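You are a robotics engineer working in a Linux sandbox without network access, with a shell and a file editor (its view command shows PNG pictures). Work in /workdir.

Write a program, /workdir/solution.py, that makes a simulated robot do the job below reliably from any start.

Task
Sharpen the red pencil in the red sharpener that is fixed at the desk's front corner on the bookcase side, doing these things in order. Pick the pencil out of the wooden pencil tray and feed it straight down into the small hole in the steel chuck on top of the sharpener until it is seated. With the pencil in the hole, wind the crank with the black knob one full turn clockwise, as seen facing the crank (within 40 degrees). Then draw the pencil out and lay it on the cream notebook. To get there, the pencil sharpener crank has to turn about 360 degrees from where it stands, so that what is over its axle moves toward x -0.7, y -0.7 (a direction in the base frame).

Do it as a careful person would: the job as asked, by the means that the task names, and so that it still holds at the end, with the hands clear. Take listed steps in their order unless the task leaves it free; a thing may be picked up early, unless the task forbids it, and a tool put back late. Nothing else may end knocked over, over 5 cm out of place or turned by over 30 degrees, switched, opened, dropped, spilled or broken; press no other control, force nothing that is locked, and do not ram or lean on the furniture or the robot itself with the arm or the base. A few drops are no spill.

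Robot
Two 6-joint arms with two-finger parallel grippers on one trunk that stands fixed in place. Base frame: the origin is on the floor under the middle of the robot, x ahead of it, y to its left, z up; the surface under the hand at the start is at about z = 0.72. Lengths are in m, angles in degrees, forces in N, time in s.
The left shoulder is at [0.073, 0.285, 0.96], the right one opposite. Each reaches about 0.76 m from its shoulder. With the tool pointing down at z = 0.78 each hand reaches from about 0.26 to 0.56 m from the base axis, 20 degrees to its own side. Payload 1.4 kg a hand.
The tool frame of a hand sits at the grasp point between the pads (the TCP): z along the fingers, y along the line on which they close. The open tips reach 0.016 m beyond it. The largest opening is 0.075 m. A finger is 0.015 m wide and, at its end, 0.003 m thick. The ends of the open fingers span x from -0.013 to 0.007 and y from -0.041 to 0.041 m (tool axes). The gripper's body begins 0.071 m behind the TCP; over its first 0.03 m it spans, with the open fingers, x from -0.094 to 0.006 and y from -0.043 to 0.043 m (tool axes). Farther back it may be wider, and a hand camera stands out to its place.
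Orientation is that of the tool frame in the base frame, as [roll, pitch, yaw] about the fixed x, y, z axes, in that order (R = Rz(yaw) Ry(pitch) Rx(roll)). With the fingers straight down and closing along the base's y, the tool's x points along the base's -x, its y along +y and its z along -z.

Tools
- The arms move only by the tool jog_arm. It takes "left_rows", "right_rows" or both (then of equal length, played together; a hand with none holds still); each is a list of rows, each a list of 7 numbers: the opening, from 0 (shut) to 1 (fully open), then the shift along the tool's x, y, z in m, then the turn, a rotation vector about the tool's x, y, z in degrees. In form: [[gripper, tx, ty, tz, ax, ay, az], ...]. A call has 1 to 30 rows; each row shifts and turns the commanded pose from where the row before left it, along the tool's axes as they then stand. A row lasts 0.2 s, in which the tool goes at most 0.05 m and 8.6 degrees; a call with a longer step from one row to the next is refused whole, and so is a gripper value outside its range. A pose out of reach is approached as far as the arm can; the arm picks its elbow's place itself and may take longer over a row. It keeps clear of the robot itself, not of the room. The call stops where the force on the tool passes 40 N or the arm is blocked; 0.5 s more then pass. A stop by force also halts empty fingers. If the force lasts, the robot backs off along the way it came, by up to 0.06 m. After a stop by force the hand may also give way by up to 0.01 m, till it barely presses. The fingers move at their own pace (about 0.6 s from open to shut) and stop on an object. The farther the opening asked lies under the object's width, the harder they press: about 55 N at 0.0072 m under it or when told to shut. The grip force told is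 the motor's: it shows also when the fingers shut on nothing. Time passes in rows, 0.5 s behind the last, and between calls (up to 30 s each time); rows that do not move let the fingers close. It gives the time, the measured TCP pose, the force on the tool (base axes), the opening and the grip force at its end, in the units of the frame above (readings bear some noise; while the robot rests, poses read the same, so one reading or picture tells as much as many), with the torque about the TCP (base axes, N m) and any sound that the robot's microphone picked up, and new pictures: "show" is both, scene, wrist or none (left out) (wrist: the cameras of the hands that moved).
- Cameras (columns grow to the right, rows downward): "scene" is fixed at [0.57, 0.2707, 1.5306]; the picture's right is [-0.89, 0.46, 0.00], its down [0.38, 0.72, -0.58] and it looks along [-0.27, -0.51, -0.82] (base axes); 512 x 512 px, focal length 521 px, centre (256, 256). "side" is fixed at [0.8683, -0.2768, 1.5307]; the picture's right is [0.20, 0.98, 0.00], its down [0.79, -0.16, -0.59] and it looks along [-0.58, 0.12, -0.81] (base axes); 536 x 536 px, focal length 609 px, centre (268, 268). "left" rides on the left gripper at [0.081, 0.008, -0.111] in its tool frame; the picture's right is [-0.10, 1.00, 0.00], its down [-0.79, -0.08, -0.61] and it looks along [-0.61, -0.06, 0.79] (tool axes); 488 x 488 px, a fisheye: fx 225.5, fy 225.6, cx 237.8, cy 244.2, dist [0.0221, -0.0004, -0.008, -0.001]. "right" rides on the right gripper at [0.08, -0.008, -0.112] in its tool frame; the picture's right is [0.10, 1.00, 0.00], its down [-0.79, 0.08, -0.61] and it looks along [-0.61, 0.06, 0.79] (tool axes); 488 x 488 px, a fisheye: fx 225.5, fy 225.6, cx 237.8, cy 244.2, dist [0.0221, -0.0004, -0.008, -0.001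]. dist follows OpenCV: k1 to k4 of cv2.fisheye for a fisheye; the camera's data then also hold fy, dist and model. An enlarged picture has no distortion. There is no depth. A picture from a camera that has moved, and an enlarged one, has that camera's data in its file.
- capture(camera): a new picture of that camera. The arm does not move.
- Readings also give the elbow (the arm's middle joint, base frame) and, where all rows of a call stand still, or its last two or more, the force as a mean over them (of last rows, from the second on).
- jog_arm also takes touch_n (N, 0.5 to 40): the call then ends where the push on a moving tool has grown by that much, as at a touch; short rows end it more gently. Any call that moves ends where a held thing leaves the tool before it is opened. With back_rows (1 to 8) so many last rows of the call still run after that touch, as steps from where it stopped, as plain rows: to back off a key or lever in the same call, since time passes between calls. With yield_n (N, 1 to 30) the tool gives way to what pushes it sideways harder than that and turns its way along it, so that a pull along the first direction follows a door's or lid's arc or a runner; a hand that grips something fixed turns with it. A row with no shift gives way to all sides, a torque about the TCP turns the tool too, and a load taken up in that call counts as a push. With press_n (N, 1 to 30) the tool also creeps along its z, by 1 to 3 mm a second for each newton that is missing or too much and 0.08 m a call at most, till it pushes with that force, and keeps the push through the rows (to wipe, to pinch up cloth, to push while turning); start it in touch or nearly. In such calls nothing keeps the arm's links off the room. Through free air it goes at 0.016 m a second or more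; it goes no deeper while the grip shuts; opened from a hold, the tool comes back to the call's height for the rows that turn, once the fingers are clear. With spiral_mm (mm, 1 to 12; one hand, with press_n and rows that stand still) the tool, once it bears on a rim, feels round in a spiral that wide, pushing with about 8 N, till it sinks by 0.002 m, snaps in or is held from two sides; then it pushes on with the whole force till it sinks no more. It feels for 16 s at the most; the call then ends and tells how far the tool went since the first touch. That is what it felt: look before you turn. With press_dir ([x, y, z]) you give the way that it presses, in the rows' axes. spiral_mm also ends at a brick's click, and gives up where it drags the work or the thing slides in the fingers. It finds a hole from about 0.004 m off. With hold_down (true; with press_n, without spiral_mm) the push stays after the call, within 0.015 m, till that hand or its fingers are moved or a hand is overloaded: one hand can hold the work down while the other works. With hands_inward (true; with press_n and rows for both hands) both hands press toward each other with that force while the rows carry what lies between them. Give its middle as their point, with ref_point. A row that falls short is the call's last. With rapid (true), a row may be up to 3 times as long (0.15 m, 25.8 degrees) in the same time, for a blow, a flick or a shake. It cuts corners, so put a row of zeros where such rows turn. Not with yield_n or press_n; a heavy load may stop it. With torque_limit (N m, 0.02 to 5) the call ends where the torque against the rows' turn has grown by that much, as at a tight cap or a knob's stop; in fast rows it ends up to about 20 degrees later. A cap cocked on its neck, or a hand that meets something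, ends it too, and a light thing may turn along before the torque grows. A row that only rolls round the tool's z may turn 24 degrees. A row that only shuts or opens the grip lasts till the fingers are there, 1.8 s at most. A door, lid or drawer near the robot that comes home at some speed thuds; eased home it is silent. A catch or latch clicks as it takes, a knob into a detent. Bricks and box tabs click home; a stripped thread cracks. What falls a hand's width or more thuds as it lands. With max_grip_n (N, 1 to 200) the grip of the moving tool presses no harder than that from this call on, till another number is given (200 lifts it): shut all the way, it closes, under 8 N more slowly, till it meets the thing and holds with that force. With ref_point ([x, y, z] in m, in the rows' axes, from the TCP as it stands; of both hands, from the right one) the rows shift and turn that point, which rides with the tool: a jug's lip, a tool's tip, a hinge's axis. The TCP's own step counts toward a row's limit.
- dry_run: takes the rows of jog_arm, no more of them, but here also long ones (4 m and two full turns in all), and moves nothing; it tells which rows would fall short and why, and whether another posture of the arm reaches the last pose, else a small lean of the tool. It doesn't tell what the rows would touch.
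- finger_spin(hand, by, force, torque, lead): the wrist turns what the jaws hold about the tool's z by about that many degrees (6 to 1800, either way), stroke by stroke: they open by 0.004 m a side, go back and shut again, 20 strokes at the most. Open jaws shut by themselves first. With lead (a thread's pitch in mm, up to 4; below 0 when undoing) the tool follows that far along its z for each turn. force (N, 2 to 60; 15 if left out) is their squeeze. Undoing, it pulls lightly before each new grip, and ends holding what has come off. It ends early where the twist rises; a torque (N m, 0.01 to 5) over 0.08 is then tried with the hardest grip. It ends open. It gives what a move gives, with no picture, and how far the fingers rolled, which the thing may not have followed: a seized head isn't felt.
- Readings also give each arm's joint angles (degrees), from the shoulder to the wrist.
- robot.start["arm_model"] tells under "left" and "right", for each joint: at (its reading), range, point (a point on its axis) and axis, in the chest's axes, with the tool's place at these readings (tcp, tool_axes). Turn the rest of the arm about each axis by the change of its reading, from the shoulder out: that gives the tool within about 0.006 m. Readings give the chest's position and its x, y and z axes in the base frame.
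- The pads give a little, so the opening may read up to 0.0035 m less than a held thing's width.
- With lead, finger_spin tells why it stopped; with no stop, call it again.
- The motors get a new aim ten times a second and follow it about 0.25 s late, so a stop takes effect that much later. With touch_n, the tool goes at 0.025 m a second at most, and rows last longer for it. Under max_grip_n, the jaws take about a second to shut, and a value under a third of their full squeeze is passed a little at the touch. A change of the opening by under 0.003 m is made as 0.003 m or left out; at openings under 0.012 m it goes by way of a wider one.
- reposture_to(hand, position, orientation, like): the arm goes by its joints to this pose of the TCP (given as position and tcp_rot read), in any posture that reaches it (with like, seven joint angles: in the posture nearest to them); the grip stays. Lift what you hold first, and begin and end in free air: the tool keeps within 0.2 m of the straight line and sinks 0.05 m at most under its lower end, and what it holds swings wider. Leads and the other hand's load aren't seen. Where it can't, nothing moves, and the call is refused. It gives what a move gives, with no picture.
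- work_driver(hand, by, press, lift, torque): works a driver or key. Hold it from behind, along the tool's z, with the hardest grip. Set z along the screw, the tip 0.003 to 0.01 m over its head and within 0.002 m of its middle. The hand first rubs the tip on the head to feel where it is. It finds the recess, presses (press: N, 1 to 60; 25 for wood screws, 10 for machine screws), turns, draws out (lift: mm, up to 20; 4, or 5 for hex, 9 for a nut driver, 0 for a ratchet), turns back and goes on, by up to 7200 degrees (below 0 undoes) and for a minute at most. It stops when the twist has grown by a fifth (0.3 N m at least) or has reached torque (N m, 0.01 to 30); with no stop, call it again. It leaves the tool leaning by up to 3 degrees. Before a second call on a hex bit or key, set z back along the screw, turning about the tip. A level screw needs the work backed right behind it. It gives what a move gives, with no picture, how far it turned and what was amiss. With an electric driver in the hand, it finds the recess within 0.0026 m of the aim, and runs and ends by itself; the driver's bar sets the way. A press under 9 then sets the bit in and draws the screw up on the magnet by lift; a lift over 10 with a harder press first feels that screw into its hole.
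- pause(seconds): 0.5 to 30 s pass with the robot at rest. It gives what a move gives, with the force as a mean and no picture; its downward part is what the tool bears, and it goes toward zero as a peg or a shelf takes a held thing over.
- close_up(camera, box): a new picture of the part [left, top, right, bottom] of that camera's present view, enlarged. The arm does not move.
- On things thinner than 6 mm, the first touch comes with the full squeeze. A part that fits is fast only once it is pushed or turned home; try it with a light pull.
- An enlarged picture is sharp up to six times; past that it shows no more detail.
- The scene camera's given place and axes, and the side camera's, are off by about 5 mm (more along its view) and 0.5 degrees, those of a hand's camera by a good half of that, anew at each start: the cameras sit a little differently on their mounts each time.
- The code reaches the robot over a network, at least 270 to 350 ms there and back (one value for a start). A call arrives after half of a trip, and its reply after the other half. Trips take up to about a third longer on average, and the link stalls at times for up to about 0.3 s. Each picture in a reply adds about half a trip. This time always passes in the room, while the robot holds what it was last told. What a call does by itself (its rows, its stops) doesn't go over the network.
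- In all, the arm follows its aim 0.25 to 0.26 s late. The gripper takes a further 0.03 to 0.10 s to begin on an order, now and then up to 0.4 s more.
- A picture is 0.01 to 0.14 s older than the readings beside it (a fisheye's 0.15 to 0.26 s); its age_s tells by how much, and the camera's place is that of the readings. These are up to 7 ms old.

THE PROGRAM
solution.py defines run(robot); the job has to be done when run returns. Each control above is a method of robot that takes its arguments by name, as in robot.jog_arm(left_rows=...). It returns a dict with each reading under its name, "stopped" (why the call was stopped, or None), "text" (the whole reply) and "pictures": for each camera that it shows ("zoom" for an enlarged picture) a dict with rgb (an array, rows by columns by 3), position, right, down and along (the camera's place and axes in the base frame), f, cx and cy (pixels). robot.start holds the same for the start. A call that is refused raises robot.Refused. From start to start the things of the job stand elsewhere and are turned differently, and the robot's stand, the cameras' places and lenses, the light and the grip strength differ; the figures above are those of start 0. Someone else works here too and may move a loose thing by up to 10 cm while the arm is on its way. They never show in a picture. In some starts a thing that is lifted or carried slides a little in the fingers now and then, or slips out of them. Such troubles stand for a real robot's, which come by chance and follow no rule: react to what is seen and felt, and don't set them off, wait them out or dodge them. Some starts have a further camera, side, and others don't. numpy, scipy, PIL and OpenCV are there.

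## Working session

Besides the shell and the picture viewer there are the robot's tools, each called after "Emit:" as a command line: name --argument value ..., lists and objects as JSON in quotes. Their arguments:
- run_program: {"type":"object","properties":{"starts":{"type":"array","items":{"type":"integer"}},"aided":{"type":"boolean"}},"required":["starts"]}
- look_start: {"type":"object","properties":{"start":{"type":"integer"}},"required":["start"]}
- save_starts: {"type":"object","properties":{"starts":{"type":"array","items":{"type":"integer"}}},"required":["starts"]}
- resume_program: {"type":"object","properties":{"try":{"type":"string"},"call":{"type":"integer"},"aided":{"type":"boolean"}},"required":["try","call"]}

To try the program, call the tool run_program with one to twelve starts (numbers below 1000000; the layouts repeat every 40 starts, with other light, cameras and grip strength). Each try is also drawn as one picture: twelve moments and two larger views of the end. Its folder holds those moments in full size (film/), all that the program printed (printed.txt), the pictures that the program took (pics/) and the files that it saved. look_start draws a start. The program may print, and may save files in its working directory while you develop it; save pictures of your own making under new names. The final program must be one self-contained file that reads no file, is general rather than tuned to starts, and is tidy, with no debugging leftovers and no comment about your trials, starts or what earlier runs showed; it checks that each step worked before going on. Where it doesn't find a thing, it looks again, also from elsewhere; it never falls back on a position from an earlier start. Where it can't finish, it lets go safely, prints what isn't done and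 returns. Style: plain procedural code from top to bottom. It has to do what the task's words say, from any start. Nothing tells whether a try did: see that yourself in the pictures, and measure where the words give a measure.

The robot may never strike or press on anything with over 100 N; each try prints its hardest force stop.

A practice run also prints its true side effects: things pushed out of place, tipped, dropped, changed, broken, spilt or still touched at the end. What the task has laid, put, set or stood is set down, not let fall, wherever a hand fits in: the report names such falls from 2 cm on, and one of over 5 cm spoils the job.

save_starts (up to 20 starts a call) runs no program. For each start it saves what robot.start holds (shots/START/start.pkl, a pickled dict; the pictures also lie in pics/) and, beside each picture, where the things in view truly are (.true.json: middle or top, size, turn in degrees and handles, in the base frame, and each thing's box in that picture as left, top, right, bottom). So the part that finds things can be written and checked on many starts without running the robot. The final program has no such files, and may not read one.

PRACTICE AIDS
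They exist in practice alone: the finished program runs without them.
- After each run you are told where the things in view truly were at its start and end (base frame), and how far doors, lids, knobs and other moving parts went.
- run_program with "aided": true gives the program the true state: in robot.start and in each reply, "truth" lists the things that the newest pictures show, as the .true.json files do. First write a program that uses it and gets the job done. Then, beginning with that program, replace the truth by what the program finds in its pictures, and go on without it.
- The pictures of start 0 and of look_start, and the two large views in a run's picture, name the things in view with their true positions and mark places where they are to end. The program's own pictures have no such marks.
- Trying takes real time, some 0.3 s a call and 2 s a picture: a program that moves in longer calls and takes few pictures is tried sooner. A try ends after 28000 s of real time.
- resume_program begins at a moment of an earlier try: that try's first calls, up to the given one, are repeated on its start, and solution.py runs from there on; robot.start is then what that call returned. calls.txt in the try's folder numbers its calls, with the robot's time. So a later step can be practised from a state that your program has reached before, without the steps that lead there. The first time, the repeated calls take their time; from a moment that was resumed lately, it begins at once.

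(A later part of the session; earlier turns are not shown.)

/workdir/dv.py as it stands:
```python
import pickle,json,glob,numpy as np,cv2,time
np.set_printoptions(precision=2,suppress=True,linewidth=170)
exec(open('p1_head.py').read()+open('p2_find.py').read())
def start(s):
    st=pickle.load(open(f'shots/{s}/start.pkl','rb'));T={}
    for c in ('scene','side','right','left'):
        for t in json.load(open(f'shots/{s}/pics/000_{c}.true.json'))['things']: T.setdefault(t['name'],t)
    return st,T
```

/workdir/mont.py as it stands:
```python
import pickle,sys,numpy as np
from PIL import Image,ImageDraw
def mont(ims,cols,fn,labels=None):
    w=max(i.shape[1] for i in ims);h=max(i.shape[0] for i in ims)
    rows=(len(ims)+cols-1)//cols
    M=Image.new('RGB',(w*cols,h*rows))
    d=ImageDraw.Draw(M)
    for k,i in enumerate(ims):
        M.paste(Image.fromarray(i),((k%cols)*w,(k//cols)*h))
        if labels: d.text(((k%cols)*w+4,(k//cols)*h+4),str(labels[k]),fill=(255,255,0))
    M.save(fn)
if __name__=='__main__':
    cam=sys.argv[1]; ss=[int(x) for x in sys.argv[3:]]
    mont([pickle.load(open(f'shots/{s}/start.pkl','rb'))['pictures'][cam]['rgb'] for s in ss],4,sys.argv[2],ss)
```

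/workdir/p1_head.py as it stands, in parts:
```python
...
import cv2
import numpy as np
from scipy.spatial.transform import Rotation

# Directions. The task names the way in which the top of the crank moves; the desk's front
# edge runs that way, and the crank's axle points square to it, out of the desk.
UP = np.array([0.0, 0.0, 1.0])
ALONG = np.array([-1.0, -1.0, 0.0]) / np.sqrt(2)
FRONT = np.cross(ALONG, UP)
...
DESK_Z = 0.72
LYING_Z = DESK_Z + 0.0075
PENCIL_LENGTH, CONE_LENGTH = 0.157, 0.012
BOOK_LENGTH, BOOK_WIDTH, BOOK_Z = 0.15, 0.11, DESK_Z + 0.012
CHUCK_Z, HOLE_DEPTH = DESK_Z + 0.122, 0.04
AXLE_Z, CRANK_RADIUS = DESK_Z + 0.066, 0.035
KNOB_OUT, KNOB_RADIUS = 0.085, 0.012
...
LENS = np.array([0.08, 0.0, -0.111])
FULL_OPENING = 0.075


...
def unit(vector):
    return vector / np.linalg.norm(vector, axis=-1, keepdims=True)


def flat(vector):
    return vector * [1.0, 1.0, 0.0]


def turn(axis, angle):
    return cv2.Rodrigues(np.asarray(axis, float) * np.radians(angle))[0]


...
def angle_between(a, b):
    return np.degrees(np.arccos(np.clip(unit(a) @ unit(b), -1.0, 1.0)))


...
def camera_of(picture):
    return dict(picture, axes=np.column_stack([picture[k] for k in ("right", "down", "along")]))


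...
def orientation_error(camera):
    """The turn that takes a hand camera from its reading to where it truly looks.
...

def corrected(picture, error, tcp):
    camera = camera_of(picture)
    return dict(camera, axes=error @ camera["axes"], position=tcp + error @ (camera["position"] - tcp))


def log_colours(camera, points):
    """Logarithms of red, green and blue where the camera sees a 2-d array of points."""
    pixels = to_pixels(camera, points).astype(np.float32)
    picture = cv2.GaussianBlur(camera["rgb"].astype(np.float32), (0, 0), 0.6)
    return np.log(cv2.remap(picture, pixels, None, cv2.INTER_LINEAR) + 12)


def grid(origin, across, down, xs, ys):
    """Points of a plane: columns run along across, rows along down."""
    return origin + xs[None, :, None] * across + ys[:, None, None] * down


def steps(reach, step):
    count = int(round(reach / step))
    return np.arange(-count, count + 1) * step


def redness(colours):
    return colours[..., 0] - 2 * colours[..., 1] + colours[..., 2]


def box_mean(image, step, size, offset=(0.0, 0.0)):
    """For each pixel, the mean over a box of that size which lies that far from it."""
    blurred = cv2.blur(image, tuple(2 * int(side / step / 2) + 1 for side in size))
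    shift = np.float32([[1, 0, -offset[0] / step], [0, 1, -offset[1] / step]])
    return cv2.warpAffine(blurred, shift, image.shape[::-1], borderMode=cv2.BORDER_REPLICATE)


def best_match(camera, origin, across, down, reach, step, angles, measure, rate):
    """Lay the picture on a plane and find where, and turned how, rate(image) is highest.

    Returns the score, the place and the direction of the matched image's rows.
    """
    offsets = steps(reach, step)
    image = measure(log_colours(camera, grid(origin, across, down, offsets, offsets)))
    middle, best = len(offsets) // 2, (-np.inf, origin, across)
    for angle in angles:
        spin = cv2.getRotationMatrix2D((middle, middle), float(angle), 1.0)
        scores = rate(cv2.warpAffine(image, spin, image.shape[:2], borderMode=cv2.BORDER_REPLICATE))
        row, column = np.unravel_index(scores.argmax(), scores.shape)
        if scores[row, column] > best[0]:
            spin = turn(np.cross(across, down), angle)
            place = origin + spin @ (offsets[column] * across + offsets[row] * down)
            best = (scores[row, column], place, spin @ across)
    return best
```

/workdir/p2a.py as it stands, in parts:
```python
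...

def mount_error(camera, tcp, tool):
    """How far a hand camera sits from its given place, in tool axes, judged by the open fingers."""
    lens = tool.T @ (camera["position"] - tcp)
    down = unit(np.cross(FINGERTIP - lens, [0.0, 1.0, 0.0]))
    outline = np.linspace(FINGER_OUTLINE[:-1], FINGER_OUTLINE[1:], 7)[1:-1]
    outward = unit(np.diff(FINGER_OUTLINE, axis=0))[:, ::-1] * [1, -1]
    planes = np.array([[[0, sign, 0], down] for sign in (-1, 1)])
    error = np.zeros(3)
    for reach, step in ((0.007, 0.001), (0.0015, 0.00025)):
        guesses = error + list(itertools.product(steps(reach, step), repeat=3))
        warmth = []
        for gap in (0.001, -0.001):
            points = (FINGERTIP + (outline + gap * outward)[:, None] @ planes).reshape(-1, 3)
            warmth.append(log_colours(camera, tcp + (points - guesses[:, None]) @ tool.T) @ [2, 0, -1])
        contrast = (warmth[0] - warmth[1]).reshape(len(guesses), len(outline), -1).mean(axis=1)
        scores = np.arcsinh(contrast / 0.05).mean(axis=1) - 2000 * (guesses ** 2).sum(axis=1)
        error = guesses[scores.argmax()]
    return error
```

View /workdir/v/a.png

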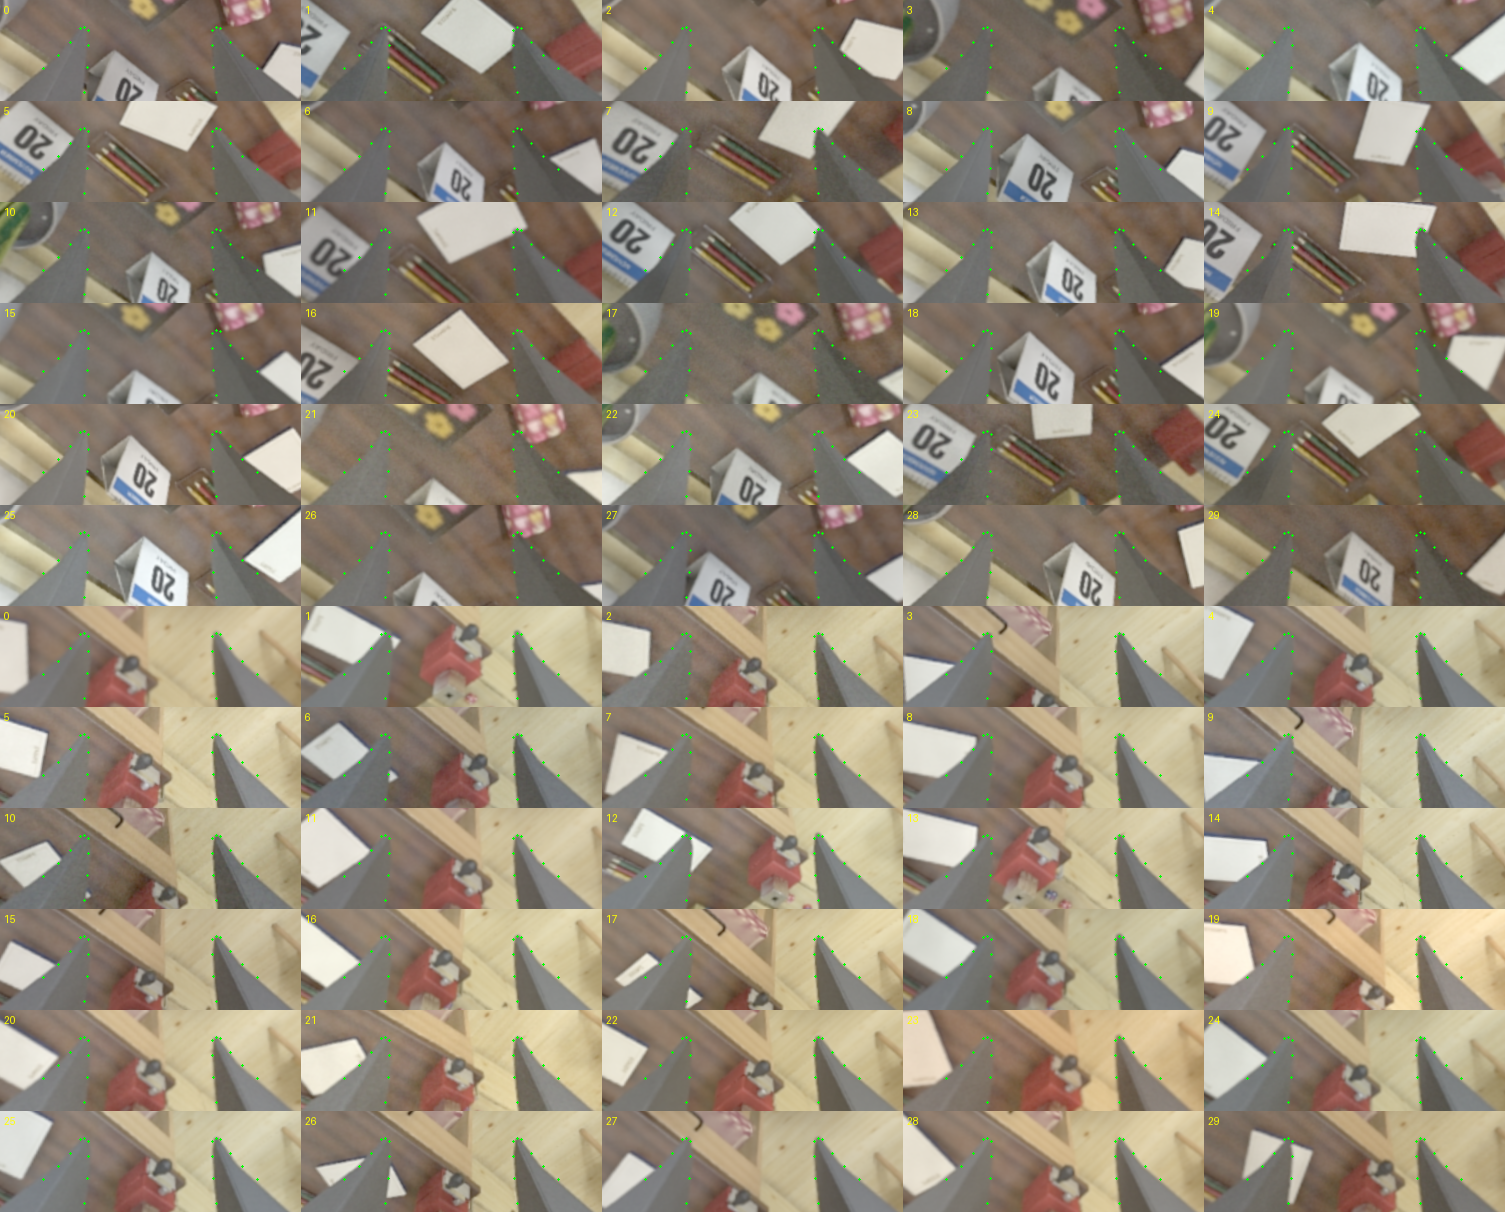

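```bash
cd /workdir && python3 - <<'E'
h=open('p1_head.py').read()
h=h.replace('''import numpy as np
from scipy.spatial''','''import numpy as np
from scipy import ndimage
from scipy.optimize import least_squares
from scipy.spatial''')
h=h.replace('''FULL_OPENING = 0.075
''','''
# An open finger's outline as its hand's camera sees it: outward from the middle, and back
# from the fingertip.
FINGER_OUTLINE = 0.001 * np.array([[39.3, 40], [38, 25], [37.2, 12], [37.2, 3], [39.5, 1],
                                   [42, 2], [48, 10], [55, 18], [64, 25.5]])
''')
a=h.index('def corrected');b=h.index('def log_colours')
h=h[:a]+h[b:]
m=open('p2a.py').read();m=m[m.index('def mount_error'):]
h=h.replace('def grid(',m+'\n\ndef grid(')
open('p1_head.py','w').write(h)
E
cat > p2_find.py <<'E'


# ------------------------------------------------------------------------ finding things

def find_hole(camera, guess, reach):
    """The middle of the dark square in the chuck's top, or None."""
    step = 0.0003

    def rate(colours):
        light = colours.mean(axis=2)
        tint = np.abs(redness(colours)) + np.abs(colours[..., 0] - colours[..., 2])
        rims = [box_mean(light, step, size, offset) for side in (-0.009, 0.009)
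                for size, offset in (((0.007, 0.012), (side, 0)), ((0.012, 0.007), (0, side)))]
        rim = (np.min(rims, axis=0) + np.mean(rims, axis=0)) / 2
        return rim - box_mean(light, step, (0.01, 0.01)) - 0.5 * box_mean(tint, step, (0.03, 0.03))

    score, place, _ = best_match(camera, guess, ALONG, FRONT, reach + 0.02, step, [0], rate)
    return place if score > 0.25 else None


def find_sharpener(camera):
    """The hole of the sharpener: a red block with the steel chuck on top. Or None."""
    step = 0.004
    offsets = steps(DESK_REACH, step)
    points = grid(DESK_MIDDLE + UP * 0.055, ALONG, FRONT, offsets, offsets)
    red = np.clip(redness(log_colours(camera, points)), 0.4, 1.1) - 0.4
    scores = box_mean(red, step, (0.075, 0.075)) - box_mean(red, step, (0.2, 0.2))
    peaks = (scores == ndimage.maximum_filter(scores, 25)) & (scores > 0.1)
    for place in points[peaks][np.argsort(-scores[peaks])]:
        hole = find_hole(camera, flat(place) + UP * CHUCK_Z, 0.04)
        if hole is not None:
            return hole
    return None


def find_book(camera, guess, reach):
    """The notebook's middle and the direction of its long side, or None."""
    step = 0.003

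    def rate(colours):
        light, contrasts = colours[..., 1], []
        for side in (-1, 1):
            for size, half in (((0.009, 0.8 * BOOK_WIDTH), np.array([BOOK_LENGTH / 2, 0])),
                               ((0.8 * BOOK_LENGTH, 0.009), np.array([0, BOOK_WIDTH / 2]))):
                inner, outer = (box_mean(light, step, size, side * (half + gap * unit(half)))
                                for gap in (-0.007, 0.009))
                contrasts.append(inner - outer)
        size = (0.85 * BOOK_LENGTH, 0.85 * BOOK_WIDTH)
        spread = np.sqrt(np.abs(box_mean(light ** 2, step, size) - box_mean(light, step, size) ** 2))
        return (np.min(contrasts, axis=0) + np.mean(contrasts, axis=0)) / 2 - spread

    score, place, direction = best_match(camera, flat(guess) + UP * BOOK_Z, ALONG, FRONT,
                                         reach + 0.1, step, range(0, 180, 4), rate)
    return (place, direction) if score > 0.4 else None


def find_shaft(camera, guess, across, down, reach, angles, length):
    """The ends of the pencil's red shaft as it appears in a plane, or None.

    At least length of it has to show. The first end is the one toward across.
    """
    step = 0.0015 if reach > 0.15 else 0.001

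    def rate(colours):
        red = redness(colours)
        flanks = [box_mean(red, step, (0.008, 0.003), (0, side)) for side in (-0.0075, 0.0075)]
        ridge = box_mean(red, step, (0.008, 0.005)) - np.maximum(*flanks)
        return box_mean(np.clip(ridge / 0.4, 0, 1), step, (length, 0))

    score, place, direction = best_match(camera, guess, across, down, reach + length / 2, step,
                                         angles, rate)
    if score < 0.4:
        return None
    step = 0.0005
    xs, ys = steps(PENCIL_LENGTH, step), steps(0.02, step)
    for _ in range(3):
        sideways = np.cross(np.cross(across, down), direction)
        red = cv2.blur(redness(log_colours(camera, grid(place, direction, sideways, xs, ys))), (5, 1))
        raised = cv2.morphologyEx(red, cv2.MORPH_TOPHAT, np.ones((29, 1), np.uint8))
        inside = np.clip(raised / 0.25 - 0.5, 0, 1) * (np.abs(ys) < 0.006)[:, None]
        widths = inside.sum(axis=0) * step
        runs, count = ndimage.label(ndimage.binary_closing(widths > 0.003, np.ones(17)))
        if count == 0:
            return None
        run = runs == 1 + np.bincount(runs)[1:].argmax()
        if run.sum() * step < 0.6 * length:
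            return None
        middles = ys @ inside[:, run] / (inside[:, run].sum(axis=0) + 1e-9)
        weights = np.minimum(widths[run], 0.007) ** 2
        line = np.polyfit(xs[run], middles, 1, w=weights)
        ends = np.array([place + x * direction + np.polyval(line, x) * sideways for x in xs[run][[-1, 0]]])
        place, direction = ends.mean(axis=0), unit(ends[0] - ends[1])
    return ends


def cone_contrast(camera, end, outward):
    """How much the stretch beyond an end of the lying shaft stands out as bare wood."""
    points = grid(end + 0.005 * outward, outward, np.cross(UP, outward),
                  steps(0.002, 0.001), np.array([-0.007, 0.0, 0.007]))
    one_side, middle, other_side = log_colours(camera, points).mean(axis=1) @ [1, 1, -1]
    return middle - max(one_side, other_side)


def find_lying_pencil(camera, guess, reach):
    """The point of the lying pencil and the direction that it points in, or None."""
    ends = find_shaft(camera, flat(guess) + UP * LYING_Z, ALONG, FRONT, reach, range(-90, 90, 2), 0.13)
    if ends is None:
        return None
    direction = unit(ends[0] - ends[1])
    if cone_contrast(camera, ends[1], -direction) > cone_contrast(camera, ends[0], direction) + 0.15:
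        ends, direction = ends[::-1], -direction
    return ends[0] + CONE_LENGTH * direction, direction


def find_knob(camera, axle):
    """The middle of the black knob, which lies on a circle round the axle, or None."""
    offsets = steps(CRANK_RADIUS + 0.016, 0.001)
    places = grid(axle, ALONG, UP, offsets, offsets).reshape(-1, 3)
    places = places[np.abs(np.linalg.norm(places - axle, axis=1) - CRANK_RADIUS) < 0.016]
    spokes = np.array([turn(FRONT, angle) @ UP for angle in range(0, 360, 10)])
    outer, inner = (log_colours(camera, places[:, None] + (KNOB_RADIUS + gap) * spokes)
                    for gap in (0.002, -0.002))
    scores = np.tanh((outer - inner) @ [2, 0, -1] / 0.4).mean(axis=1) - inner.std(axis=1).mean(axis=1)
    return places[scores.argmax()] if scores.max() > 0.3 else None
E
python3 - <<'E'
h=open('/workdir/p1_head.py').read()
a=h.index('def best_match')
h=h[:a]+'''def best_match(camera, origin, across, down, reach, step, angles, rate):
    """Lay the picture on a plane and find where, and turned how, rate(colours) is highest.

    Returns the score, the place and the direction of the matched image's rows.
    """
    offsets = steps(reach, step)
    image = log_colours(camera, grid(origin, across, down, offsets, offsets))
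    middle, best = len(offsets) // 2, (-np.inf, origin, across)
    for angle in angles:
        spin = cv2.getRotationMatrix2D((middle, middle), float(angle), 1.0)
        scores = rate(cv2.warpAffine(image, spin, image.shape[:2]))
        row, column = np.unravel_index(scores.argmax(), scores.shape)
        if scores[row, column] > best[0]:
            spin = turn(np.cross(across, down), angle)
            place = origin + spin @ (offsets[column] * across + offsets[row] * down)
            best = (scores[row, column], place, spin @ across)
    return best
'''
h=h.replace('''LYING_Z = DESK''','''DESK_MIDDLE, DESK_REACH = np.array([0.48, -0.18, DESK_Z]), 0.35
LYING_Z = DESK''')
h=h.replace('''    return np.log(cv2.remap(picture, pixels, None, cv2.INTER_LINEAR) + 12)''','''    return np.log(cv2.remap(picture, pixels, None, cv2.INTER_LINEAR) + 12)''')
open('/workdir/p1_head.py','w').write(h)
E
cat > t5.py <<'E'
from dv import *
n=lambda x:np.linalg.norm(flat(x))*1000
for s in range(30):
    st,T=start(s);o=f'{s:2d}'
    for c in ('scene','side','right'):
        cam=camera_of(st['pictures'][c]);t0=time.time()
        if c=='right':
            E=orientation_error(cam);p=np.array(st['right_position']);R=Rotation.from_euler('xyz',st['right_tcp_rot'],degrees=True).as_matrix()
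            m=mount_error(cam,p,R);cam['position']=p+E@(cam['position']+R@m-p);cam['axes']=E@cam['axes'];o+=f' E{np.degrees(Rotation.from_matrix(E).magnitude()):.1f}'
        H=np.array(T['sharpener hole']['top'])+[0,0,.04]
        h=find_sharpener(cam);b=find_book(cam,DESK_MIDDLE,DESK_REACH);p=find_lying_pencil(cam,DESK_MIDDLE,DESK_REACH)
        tip=np.array(T['pencil']['centre'])+ALONG*0.0785
        o+=f' | hole {-1 if h is None else n(h-H):3.0f} book {-1 if b is None else n(b[0]-T["stamp book"]["centre"]):3.0f} pen {-1 if p is None else n(p[0]-tip):3.0f} {-1 if p is None else angle_between(p[1],ALONG):3.0f} {time.time()-t0:.1f}s'
    print(o)
E
python3 t5.py
```

```text
 0 | hole   6 book  10 pen   9   0 1.0s | hole   7 book 479 pen   5   0 1.0s E1.9 | hole  -1 book 416 pen  13   1 1.1s
 1 | hole  12 book  13 pen  15   0 0.9s | hole   1 book   3 pen   5   0 1.1s E2.9 | hole   3 book   5 pen  10   1 1.2s
 2 | hole   9 book  14 pen  18   1 1.1s | hole   6 book   6 pen   9   1 1.0s E3.1 | hole  -1 book   8 pen  -1  -1 1.2s
 3 | hole  20 book  15 pen  14   0 1.0s | hole   9 book   8 pen   5   0 1.0s E3.3 | hole  -1 book 427 pen  -1  -1 1.1s
 4 | hole   8 book  12 pen  11   1 1.0s | hole   7 book   8 pen 178 179 1.0s E2.4 | hole  -1 book   4 pen  -1  -1 1.5s
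 5 | hole   5 book   6 pen   6   0 1.0s | hole   6 book   5 pen   6   0 1.1s E2.9 | hole   3 book   2 pen   4   1 1.1s
 6 | hole   5 book   2 pen  10   1 1.0s | hole   5 book   6 pen   5   0 1.0s E3.1 | hole  -1 book 401 pen  -1  -1 1.1s
 7 | hole   8 book   8 pen  13   0 1.0s | hole   2 book   2 pen   4   0 1.0s E6.8 | hole   2 book   5 pen   4   1 1.2s
 8 | hole   5 book   4 pen   4   1 1.1s | hole  12 book  12 pen  16   1 1.1s E4.3 | hole  -1 book 407 pen 271  19 1.1s
 9 | hole   9 book   7 pen  -1  -1 1.2s | hole   9 book  11 pen  12   1 1.1s E5.0 | hole  -1 book   5 pen  -1  -1 1.3s
10 | hole   2 book   6 pen   5   0 1.0s | hole   4 book   6 pen   4   0 0.9s E2.6 | hole  -1 book 474 pen  -1  -1 1.1s
11 | hole   8 book   8 pen   9   1 0.9s | hole   7 book   7 pen   5   1 0.9s E2.3 | hole  -1 book   4 pen 168 178 1.0s
12 | hole   1 book   1 pen   3   2 0.9s | hole   4 book   2 pen  10   1 0.9s E3.2 | hole   5 book   2 pen 169 179 1.1s
13 | hole   8 book  11 pen   7   1 1.0s | hole   4 book   4 pen   2   1 1.1s E2.8 | hole  -1 book   8 pen 222 162 1.1s
14 | hole   6 book   9 pen  65   0 1.0s | hole   5 book   4 pen   5   0 1.0s E2.4 | hole   1 book   4 pen 170 178 1.2s
15 | hole   9 book   9 pen  14   1 1.0s | hole   4 book   4 pen   5   1 1.0s E4.1 | hole  -1 book 599 pen  -1  -1 1.1s
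16 | hole   8 book   9 pen 170 179 1.0s | hole   9 book  11 pen   8   0 0.9s E6.4 | hole  -1 book  32 pen  -1  -1 1.1s
17 | hole   6 book   8 pen 163 180 0.9s | hole   2 book   2 pen   3   0 1.0s E2.9 | hole  -1 book 431 pen  -1  -1 1.0s
18 | hole   8 book   9 pen  11   0 1.0s | hole   4 book   3 pen   4   0 1.1s E3.3 | hole  -1 book 572 pen 192 160 1.1s
19 | hole   2 book   5 pen   2   0 1.0s | hole   8 book   7 pen  31   1 1.0s E3.8 | hole  -1 book 513 pen  15   2 1.2s
20 | hole   4 book   5 pen  10   1 1.0s | hole   9 book  10 pen  17   0 1.0s E3.7 | hole  -1 book 476 pen 213 160 1.2s
21 | hole  11 book  12 pen  12   0 0.9s | hole   3 book   5 pen   6   0 0.9s E3.7 | hole  -1 book 489 pen  -1  -1 1.0s
22 | hole   5 book   6 pen   5   0 0.9s | hole  12 book  15 pen  13   0 0.8s E7.1 | hole  -1 book 364 pen  -1  -1 0.9s
23 | hole  11 book  12 pen  13   0 0.8s | hole   9 book   8 pen  15   0 0.8s E3.9 | hole   4 book   8 pen 171 179 0.9s
24 | hole  12 book   9 pen  12   0 0.8s | hole  12 book  15 pen  17   1 0.8s E2.3 | hole   1 book   2 pen 170 179 0.9s
25 | hole  10 book  13 pen  21   0 0.9s | hole  14 book  17 pen  14   1 0.9s E3.9 | hole  -1 book   4 pen  -1  -1 0.9s
26 | hole   4 book   5 pen   2   2 0.8s | hole   2 book   3 pen  10   0 0.9s E6.2 | hole  -1 book 399 pen   6   1 1.0s
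27 | hole   2 book   3 pen   3   0 0.8s | hole   5 book   6 pen   7   0 0.8s E3.5 | hole  -1 book 443 pen 170 178 1.0s
28 | hole  14 book 524 pen  12   0 0.8s | hole   2 book   4 pen   5   0 0.8s E3.8 | hole  -1 book  21 pen 213 160 1.0s
29 | hole   8 book  13 pen  13   1 1.0s | hole   5 book   5 pen  -1  -1 0.8s E2.3 | hole  -1 book   3 pen  -1  -1 0.9s
```

```bash
cd /workdir && cat > t7.py <<'E'
import dv
from dv import *
import mont
bm=dv.best_match;last={}
def bm2(*a):
    r=bm(*a);last['r']=r;return r
dv.best_match=bm2
n=lambda x:np.linalg.norm(flat(x))*1000
ims=[];lab=[]
for s,c,w in ((0,'side','b'),(28,'scene','b'),(0,'right','b'),(3,'right','b'),(15,'right','b'),(9,'scene','p'),(29,'side','p'),(4,'side','p'),(16,'scene','p'),(12,'right','p'),(13,'right','p'),(8,'right','p')):
    st,T=start(s);cam=camera_of(st['pictures'][c])
    if c=='right':
        E=orientation_error(cam);p=np.array(st['right_position']);cam['position']=p+E@(cam['position']-p);cam['axes']=E@cam['axes']
    r=(dv.find_book if w=='b' else dv.find_lying_pencil)(cam,DESK_MIDDLE,DESK_REACH)
    sc,pl,d=last['r'];print(s,c,w,sc)
    G=grid(pl,d,np.cross(d,UP),steps(0.15,0.00075),steps(0.1,0.00075));im=np.exp(log_colours(cam,G))-12;im=(255*(np.clip(im,0,255)/255)**0.7).astype(np.uint8)
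    ims.append(im);lab.append(f'{s} {c} {sc:.2f}')
mont.mont(ims,4,'v/a.png',lab)
E
python3 t7.py
```

```text
0 side b 0.8781819
28 scene b 0.93497515
0 right b 0.60503894
3 right b 0.63177234
15 right b 0.55193615
9 scene p 0.46871725
29 side p 0.4976312
4 side p 0.85379666
16 scene p 0.75651497
12 right p 0.769825
13 right p 0.58058655
8 right p 0.64566946
```

View /workdir/v/a.png

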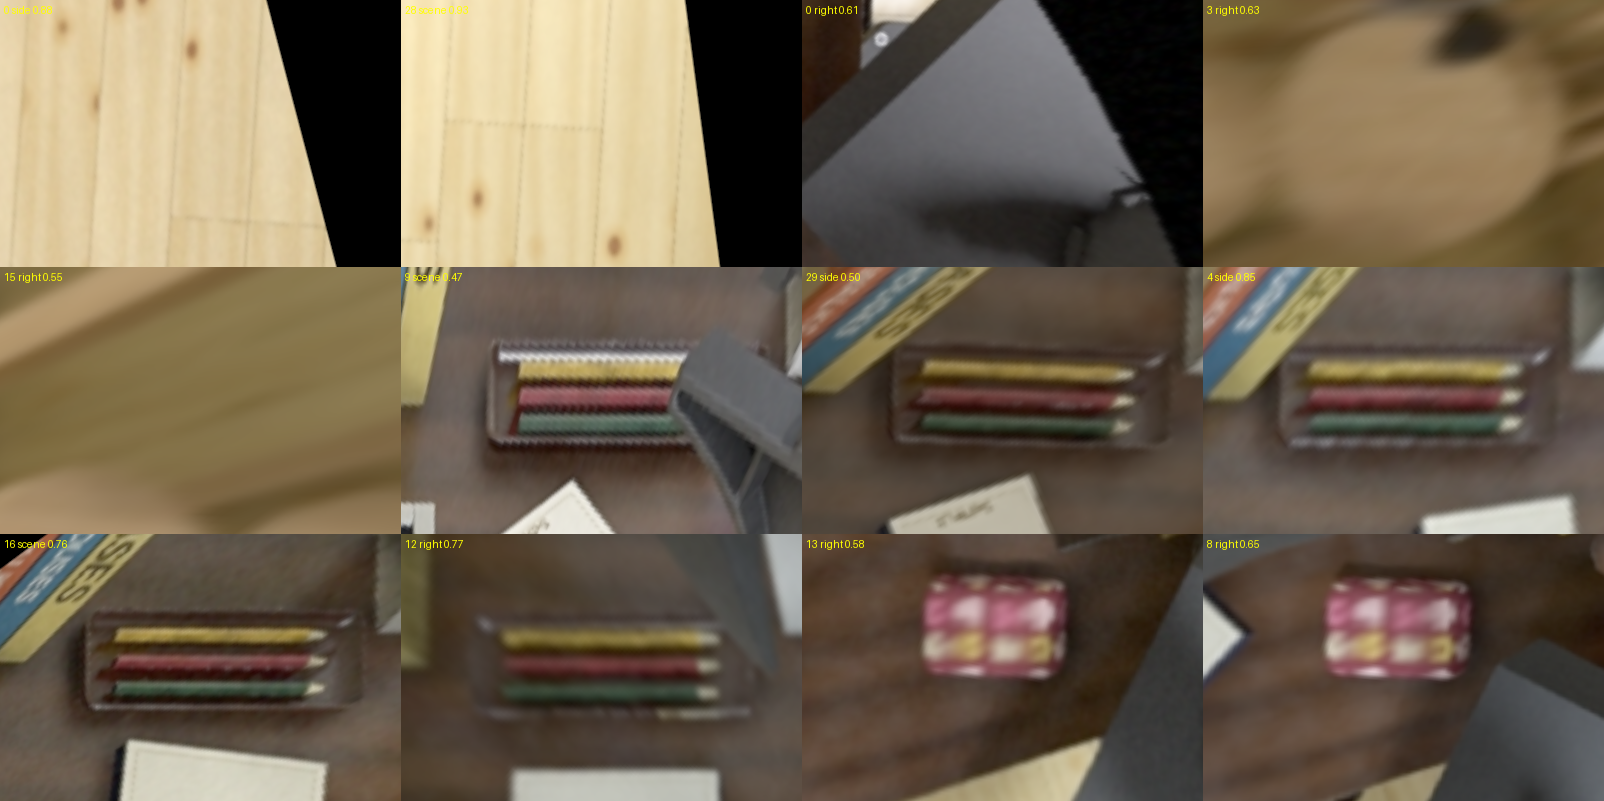

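```bash
cd /workdir && python3 - <<'E'
h=open('p1_head.py').read()
h=h.replace("scores = rate(cv2.warpAffine(image, spin, image.shape[:2]))","scores = rate(cv2.warpAffine(image, spin, image.shape[:2], borderMode=cv2.BORDER_REPLICATE))")
open('p1_head.py','w').write(h)
f=open('p2_find.py').read()
f=f.replace("light, contrasts = colours[..., 1], []","light, contrasts = colours[..., 2], []")
f=f.replace("return (np.min(contrasts, axis=0) + np.mean(contrasts, axis=0)) / 2 - spread","return np.tanh(np.array(contrasts) / 0.6).mean(axis=0) - spread")
f=f.replace("return (place, direction) if score > 0.4 else None","return (place, direction) if score > 0.55 else None")
a=f.index('def find_shaft');b=f.index('def find_knob')
f=f[:a]+'''def find_red_bar(camera, guess, across, down, reach, angles, length):
    """A point on the pencil's red shaft, as it appears in a plane, and its direction. Or None."""
    step = 0.0015 if reach > 0.15 else 0.001

    def rate(colours):
        red = redness(colours)
        flanks = [box_mean(red, step, (0.008, 0.003), (0, side)) for side in (-0.0075, 0.0075)]
        ridge = box_mean(red, step, (0.008, 0.005)) - np.maximum(*flanks)
        return box_mean(np.clip(ridge / 0.4, 0, 1), step, (length, 0))

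    score, place, direction = best_match(camera, guess, across, down, reach + length / 2, step,
                                         angles, rate)
    return (place, direction) if score > 0.35 else None


def find_lying_bar(camera, guess, reach):
    return find_red_bar(camera, flat(guess) + UP * LYING_Z, ALONG, FRONT, reach, range(-90, 90, 2), 0.13)


def trace_shaft(camera, place, direction, normal):
    """Follow the red shaft in the plane with this normal: its front and rear end, or None."""
    step = 0.0005
    xs, ys = steps(PENCIL_LENGTH, step), steps(0.02, step)
    for _ in range(3):
        sideways = np.cross(normal, direction)
        red = cv2.blur(redness(log_colours(camera, grid(place, direction, sideways, xs, ys))), (5, 1))
        raised = cv2.morphologyEx(red, cv2.MORPH_TOPHAT, np.ones((29, 1), np.uint8))
        inside = np.clip(raised / 0.25 - 0.5, 0, 1) * (np.abs(ys) < 0.006)[:, None]
        widths = inside.sum(axis=0) * step
        runs, _ = ndimage.label(ndimage.binary_closing(widths > 0.003, np.ones(17)))
        run = runs == 1 + np.bincount(runs, minlength=2)[1:].argmax()
        if run.sum() * step < 0.03:
            return None
        middles = ys @ inside[:, run] / (inside[:, run].sum(axis=0) + 1e-9)
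        line = np.polyfit(xs[run], middles, 1, w=np.minimum(widths[run], 0.007) ** 2)
        ends = np.array([place + x * direction + np.polyval(line, x) * sideways for x in xs[run][[-1, 0]]])
        place, direction = ends.mean(axis=0), unit(ends[0] - ends[1])
    return ends


def cone_contrast(camera, end, outward):
    """How much the stretch beyond an end of the lying shaft stands out as bare wood."""
    points = grid(end + 0.004 * outward, outward, np.cross(UP, outward),
                  steps(0.004, 0.001), np.array([-0.007, 0.0, 0.007]))
    one_side, middle, other_side = log_colours(camera, points)
    contrast = middle - (one_side + other_side) / 2
    return np.maximum(contrast[:, 1], 2 * (contrast[:, 1] - contrast[:, 2])).mean()


'''+f[b:]
open('p2_find.py','w').write(f)
E
cat > t5.py <<'E'
import dv
from dv import *
bm=dv.best_match;last={}
def bm2(*a):
    r=bm(*a);last['r']=r[0];return r
dv.best_match=bm2
n=lambda x:np.linalg.norm(flat(x))*1000
for s in range(30):
    st,T=start(s);o=f'{s:2d}'
    for c in ('scene','side','right'):
        cam=camera_of(st['pictures'][c]);t0=time.time()
        if c=='right':
            E=orientation_error(cam);p=np.array(st['right_position']);R=Rotation.from_euler('xyz',st['right_tcp_rot'],degrees=True).as_matrix()
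            m=mount_error(cam,p,R);cam['position']=p+E@(cam['position']+R@m-p);cam['axes']=E@cam['axes']
        b=find_book(cam,DESK_MIDDLE,DESK_REACH);sb=last['r'];p=find_lying_bar(cam,DESK_MIDDLE,DESK_REACH);sp=last['r']
        o+=f' | book {sb:.2f} {-1 if b is None else n(b[0]-T["stamp book"]["centre"]):3.0f} pen {sp:.2f} {-1 if p is None else n(p[0]-T["pencil"]["centre"]):3.0f} {-1 if p is None else angle_between(p[1],ALONG):3.0f}'
    print(o)
E
python3 t5.py
```

```text
 0 | book 0.95  11 pen 1.00   6   0 | book 0.82   7 pen 1.00   9   0 | book 0.48  -1 pen 0.84  11   2
 1 | book 0.96  15 pen 1.00  24   0 | book 0.94   3 pen 1.00  12   0 | book 0.93   5 pen 0.88  14   0
 2 | book 0.95  16 pen 1.00  25   2 | book 0.96   8 pen 0.99  11   0 | book 0.70   8 pen 0.53 311  20
 3 | book 0.94  17 pen 1.00  11   0 | book 0.95  11 pen 0.99   5   0 | book 0.40  -1 pen 0.52 298  18
 4 | book 0.95  12 pen 0.99   8   0 | book 0.94   8 pen 0.85  15   0 | book 0.95   4 pen 0.53 322  18
 5 | book 0.94  10 pen 0.91   4   0 | book 0.96   4 pen 1.00  17   0 | book 0.96   4 pen 0.85   7   0
 6 | book 0.93   5 pen 0.60  11   0 | book 0.95   6 pen 1.00  15   0 | book 0.43  -1 pen 0.45 302  18
 7 | book 0.93   8 pen 1.00  18   0 | book 0.84   3 pen 1.00  15   0 | book 0.83   7 pen 0.87   8   0
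 8 | book 0.95   6 pen 0.91  14   0 | book 0.96  14 pen 0.98  14   0 | book 0.48  -1 pen 0.65 254  18
 9 | book 0.93  14 pen 0.47  13   0 | book 0.75  10 pen 0.91  12   0 | book 0.94   2 pen 0.60  12   0
10 | book 0.94   3 pen 1.00   1   2 | book 0.93   6 pen 0.92   5   0 | book 0.57  32 pen 0.53 293  18
11 | book 0.96   6 pen 1.00  21   2 | book 0.95   5 pen 0.98   4   0 | book 0.96   2 pen 0.81   4   2
12 | book 0.94   5 pen 0.76  15   2 | book 0.93   5 pen 0.63   7   0 | book 0.93   2 pen 0.82  14   2
13 | book 0.87  11 pen 1.00   7   0 | book 0.92   2 pen 1.00  18   0 | book 0.89   5 pen 0.58 331  18
14 | book 0.82   9 pen 0.64  17   0 | book 0.94   4 pen 1.00  15   2 | book 0.91   4 pen 0.79   7   0
15 | book 0.96   9 pen 1.00  19   0 | book 0.95   6 pen 0.99   6   2 | book 0.42  -1 pen 0.56 306  18
16 | book 0.95  12 pen 0.76  20   0 | book 0.96   7 pen 0.94   7   0 | book 0.94  34 pen 0.55 323   0
17 | book 0.93   7 pen 0.70   7   0 | book 0.95   1 pen 1.00  14   0 | book 0.52  -1 pen 0.47 295  18
18 | book 0.92   9 pen 1.00  21   0 | book 0.93   5 pen 1.00  14   0 | book 0.48  -1 pen 0.56 281  20
19 | book 0.95   3 pen 0.83   6   0 | book 0.93   7 pen 0.54   4   0 | book 0.41  -1 pen 0.59  10   2
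20 | book 0.96   5 pen 1.00  19   0 | book 0.94   9 pen 0.98  24   0 | book 0.56   9 pen 0.57 276  18
21 | book 0.93  15 pen 0.66  13   0 | book 0.94   5 pen 1.00   9   2 | book 0.42  -1 pen 0.59 300  18
22 | book 0.92   6 pen 1.00   9   0 | book 0.76 511 pen 1.00  23   0 | book 0.52  -1 pen 0.59 280  18
23 | book 0.96  14 pen 1.00  18   2 | book 0.95   8 pen 0.90  17   0 | book 0.96   7 pen 0.70  10   0
24 | book 0.95  11 pen 1.00  26   0 | book 0.95  14 pen 0.83  23   0 | book 0.95   2 pen 0.80  11   0
25 | book 0.95  16 pen 1.00  27   0 | book 0.96  17 pen 0.87  12   0 | book 0.96   5 pen 0.63 533   6
26 | book 0.91   1 pen 0.96   5   2 | book 0.92   6 pen 0.99  10   0 | book 0.46  -1 pen 0.77  12   0
27 | book 0.93   3 pen 0.94   3   0 | book 0.94   6 pen 1.00  15   0 | book 0.54  -1 pen 0.81  13   0
28 | book 0.86  15 pen 1.00  13   0 | book 0.96   8 pen 1.00  11   0 | book 0.96  19 pen 0.63 306  18
29 | book 0.94  13 pen 0.98   8   0 | book 0.93   6 pen 0.50  23   2 | book 0.94   3 pen 0.52 297  18
```

```bash
cd /workdir && python3 - <<'E'
f=open('p2_find.py').read()
f=f.replace('''        flanks = [box_mean(red, step, (0.008, 0.003), (0, side)) for side in (-0.0075, 0.0075)]
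        ridge = box_mean(red, step, (0.008, 0.005)) - np.maximum(*flanks)
''','''        flanks = [box_mean(red, step, (0.008, 0.003), (0, side))
                  for side in (-0.022, -0.0075, 0.0075, 0.022)]
        ridge = box_mean(red, step, (0.008, 0.005)) - np.max(flanks, axis=0)
''')
open('p2_find.py','w').write(f)
E
python3 t5.py | cut -c1-200; cat runs/007_start6/calls.txt | head -8; python3 - <<'E'
import pickle
L=pickle.load(open('/workdir/runs/006_start6/log.pkl','rb'))
print({k:(v if k not in('truth','arm_model','pictures','text') else '...') for k,v in L[1][1].items()})
print(L[0][1].keys())
for t,r in L:
    if 'zoom' in r['pictures']: print({k:v for k,v in r['pictures']['zoom'].items() if k!='rgb'},r.keys());break
print({k:v for k,v in L[3][1]['pictures']['right'].items() if k!='rgb'},L[3][1].keys())
E
```

```text
 0 | book 0.95  11 pen 1.00   6   0 | book 0.82   7 pen 1.00   9   0 | book 0.48  -1 pen 0.84  11   2
 1 | book 0.96  15 pen 1.00  24   0 | book 0.94   3 pen 1.00  12   0 | book 0.93   5 pen 0.88  14   0
 2 | book 0.95  16 pen 1.00  25   2 | book 0.96   8 pen 0.99  11   0 | book 0.70   8 pen 0.53 313  18
 3 | book 0.94  17 pen 1.00  11   0 | book 0.95  11 pen 0.99   5   0 | book 0.40  -1 pen 0.52 298  18
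 4 | book 0.95  12 pen 0.99   8   0 | book 0.94   8 pen 0.85  15   0 | book 0.95   4 pen 0.52 322  18
 5 | book 0.94  10 pen 0.91   4   0 | book 0.96   4 pen 1.00  17   0 | book 0.96   4 pen 0.85   7   0
 6 | book 0.93   5 pen 0.60  11   0 | book 0.95   6 pen 1.00  15   0 | book 0.43  -1 pen 0.45 302  18
 7 | book 0.93   8 pen 1.00  18   0 | book 0.84   3 pen 1.00  15   0 | book 0.83   7 pen 0.87   8   0
 8 | book 0.95   6 pen 0.91  14   0 | book 0.96  14 pen 0.98  14   0 | book 0.48  -1 pen 0.63 253  18
 9 | book 0.93  14 pen 0.47  13   0 | book 0.75  10 pen 0.91  12   0 | book 0.94   2 pen 0.60  12   0
10 | book 0.94   3 pen 1.00   1   2 | book 0.93   6 pen 0.92   5   0 | book 0.57  32 pen 0.53 281  18
11 | book 0.96   6 pen 1.00  17   2 | book 0.95   5 pen 0.98   4   0 | book 0.96   2 pen 0.81   4   2
12 | book 0.94   5 pen 0.76  15   2 | book 0.93   5 pen 0.63   7   0 | book 0.93   2 pen 0.82  14   2
13 | book 0.87  11 pen 1.00   7   0 | book 0.92   2 pen 1.00  18   0 | book 0.89   5 pen 0.57 324  18
14 | book 0.82   9 pen 0.64  17   0 | book 0.94   4 pen 1.00  15   2 | book 0.91   4 pen 0.79   7   0
15 | book 0.96   9 pen 1.00  19   0 | book 0.95   6 pen 0.99   6   2 | book 0.42  -1 pen 0.56 306  18
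16 | book 0.95  12 pen 0.76  20   0 | book 0.96   7 pen 0.94   7   0 | book 0.94  34 pen 0.53  53   2
17 | book 0.93   7 pen 0.70   7   0 | book 0.95   1 pen 1.00  14   0 | book 0.52  -1 pen 0.47 296  18
18 | book 0.92   9 pen 1.00  21   0 | book 0.93   5 pen 1.00  14   0 | book 0.48  -1 pen 0.55 261  20
19 | book 0.95   3 pen 0.83   6   0 | book 0.93   7 pen 0.54   4   0 | book 0.41  -1 pen 0.59   6   2
20 | book 0.96   5 pen 1.00  19   0 | book 0.94   9 pen 0.98  24   0 | book 0.56   9 pen 0.57 276  18
21 | book 0.93  15 pen 0.66  13   0 | book 0.94   5 pen 1.00   9   2 | book 0.42  -1 pen 0.58 315  18
22 | book 0.92   6 pen 1.00   9   0 | book 0.76 511 pen 1.00  23   0 | book 0.52  -1 pen 0.59 280  18
23 | book 0.96  14 pen 1.00  18   2 | book 0.95   8 pen 0.90  17   0 | book 0.96   7 pen 0.70  10   0
24 | book 0.95  11 pen 1.00  25   0 | book 0.95  14 pen 0.83  23   0 | book 0.95   2 pen 0.80  11   0
25 | book 0.95  16 pen 1.00  27   0 | book 0.96  17 pen 0.87  12   0 | book 0.96   5 pen 0.63 533   6
26 | book 0.91   1 pen 0.96   5   2 | book 0.92   6 pen 0.99  10   0 | book 0.46  -1 pen 0.77  12   0
27 | book 0.93   3 pen 0.94   3   0 | book 0.94   6 pen 1.00  15   0 | book 0.54  -1 pen 0.81  13   0
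28 | book 0.86  15 pen 1.00  13   0 | book 0.96   8 pen 1.00  11   0 | book 0.96  19 pen 0.62 305  18
29 | book 0.94  13 pen 0.98   8   0 | book 0.93   6 pen 0.50  23   2 | book 0.94   3 pen 0.51 295  18
1 2.2 s jog_arm
2 4.8 s jog_arm
3 5.2 s capture
4 6.4 s jog_arm
5 7.4 s jog_arm
6 7.8 s close_up
7 10.3 s jog_arm
8 11.6 s jog_arm
{'stopped': None, 'text': '...', 'time': 2.2, 'left_position': [0.2702, 0.045, 0.993], 'left_tcp_rot': [179.9, 0.5, 179.8], 'left_contact_force': [-0.1, 0.4, 0.5], 'left_torque': [-0.02, 0.0, 0.01], 'left_gripper_width': 0.075, 'left_finger_force': 0.1, 'left_joint angles': [45.3, 19.5, 0.0, 78.6, 81.6, 90.4, 45.1], 'left_elbow': [0.1361, 0.2229, 1.2091], 'right_position': [0.398, -0.3304, 1.0005], 'right_tcp_rot': [-179.9, 0.5, -135.3], 'right_contact_force': [-7.6, -0.2, -4.1], 'right_torque': [0.02, -0.06, 0.02], 'right_gripper_width': 0.0177, 'right_finger_force': 0.2, 'right_joint angles': [0.0, 21.8, 0.0, 73.8, 84.0, 89.8, -44.7], 'right_elbow': [0.1779, -0.3, 1.2051], "right joints allow a turn about the tool's z of": [170.0, -70.0], 'chest position': [-0.0, -0.0, 0.96], 'chest axes': [[1.0, 0.0, 0.0], [0.0, 1.0, 0.0], [0.0, 0.0, 1.0]], 'truth': '...', 'pictures': '...'}
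dict_keys(['stopped', 'text', 'time', 'left_position', 'left_tcp_rot', 'left_contact_force', 'left_torque', 'left_gripper_width', 'left_finger_force', 'left_joint angles', 'left_elbow', 'right_position', 'right_tcp_rot', 'right_contact_force', 'right_torque', 'right_gripper_width', 'right_finger_force', 'right_joint angles', 'right_elbow', 'chest position', 'chest axes', 'truth', 'pictures', 'arm_model'])
{'position': array([ 0.4643, -0.3805,  0.8175]), 'right': array([-0.7439,  0.6674, -0.0335]), 'down': array([0.2595, 0.3348, 0.9059]), 'along': array([ 0.6158,  0.6652, -0.4223]), 'f': 1035.8, 'cx': 232.6, 'cy': 412.8, 'age_s': 0.227} dict_keys(['stopped', 'text', '4.59 times; it has an f, cx and cy of its own', 'truth', 'pictures'])
{'position': array([ 0.4722, -0.38  ,  0.8555]), 'right': array([-0.7735,  0.632 , -0.0478]), 'down': array([0.265 , 0.3911, 0.8814]), 'along': array([ 0.5756,  0.6691, -0.47  ]), 'f': 225.5, 'cx': 237.8, 'cy': 244.2, 'fy': 225.6, 'dist': array([ 0.0221, -0.0004, -0.008 , -0.001 ]), 'model': 'fisheye', 'age_s': 0.213} dict_keys(['stopped', 'text', 'taken', 'truth', 'pictures'])
```

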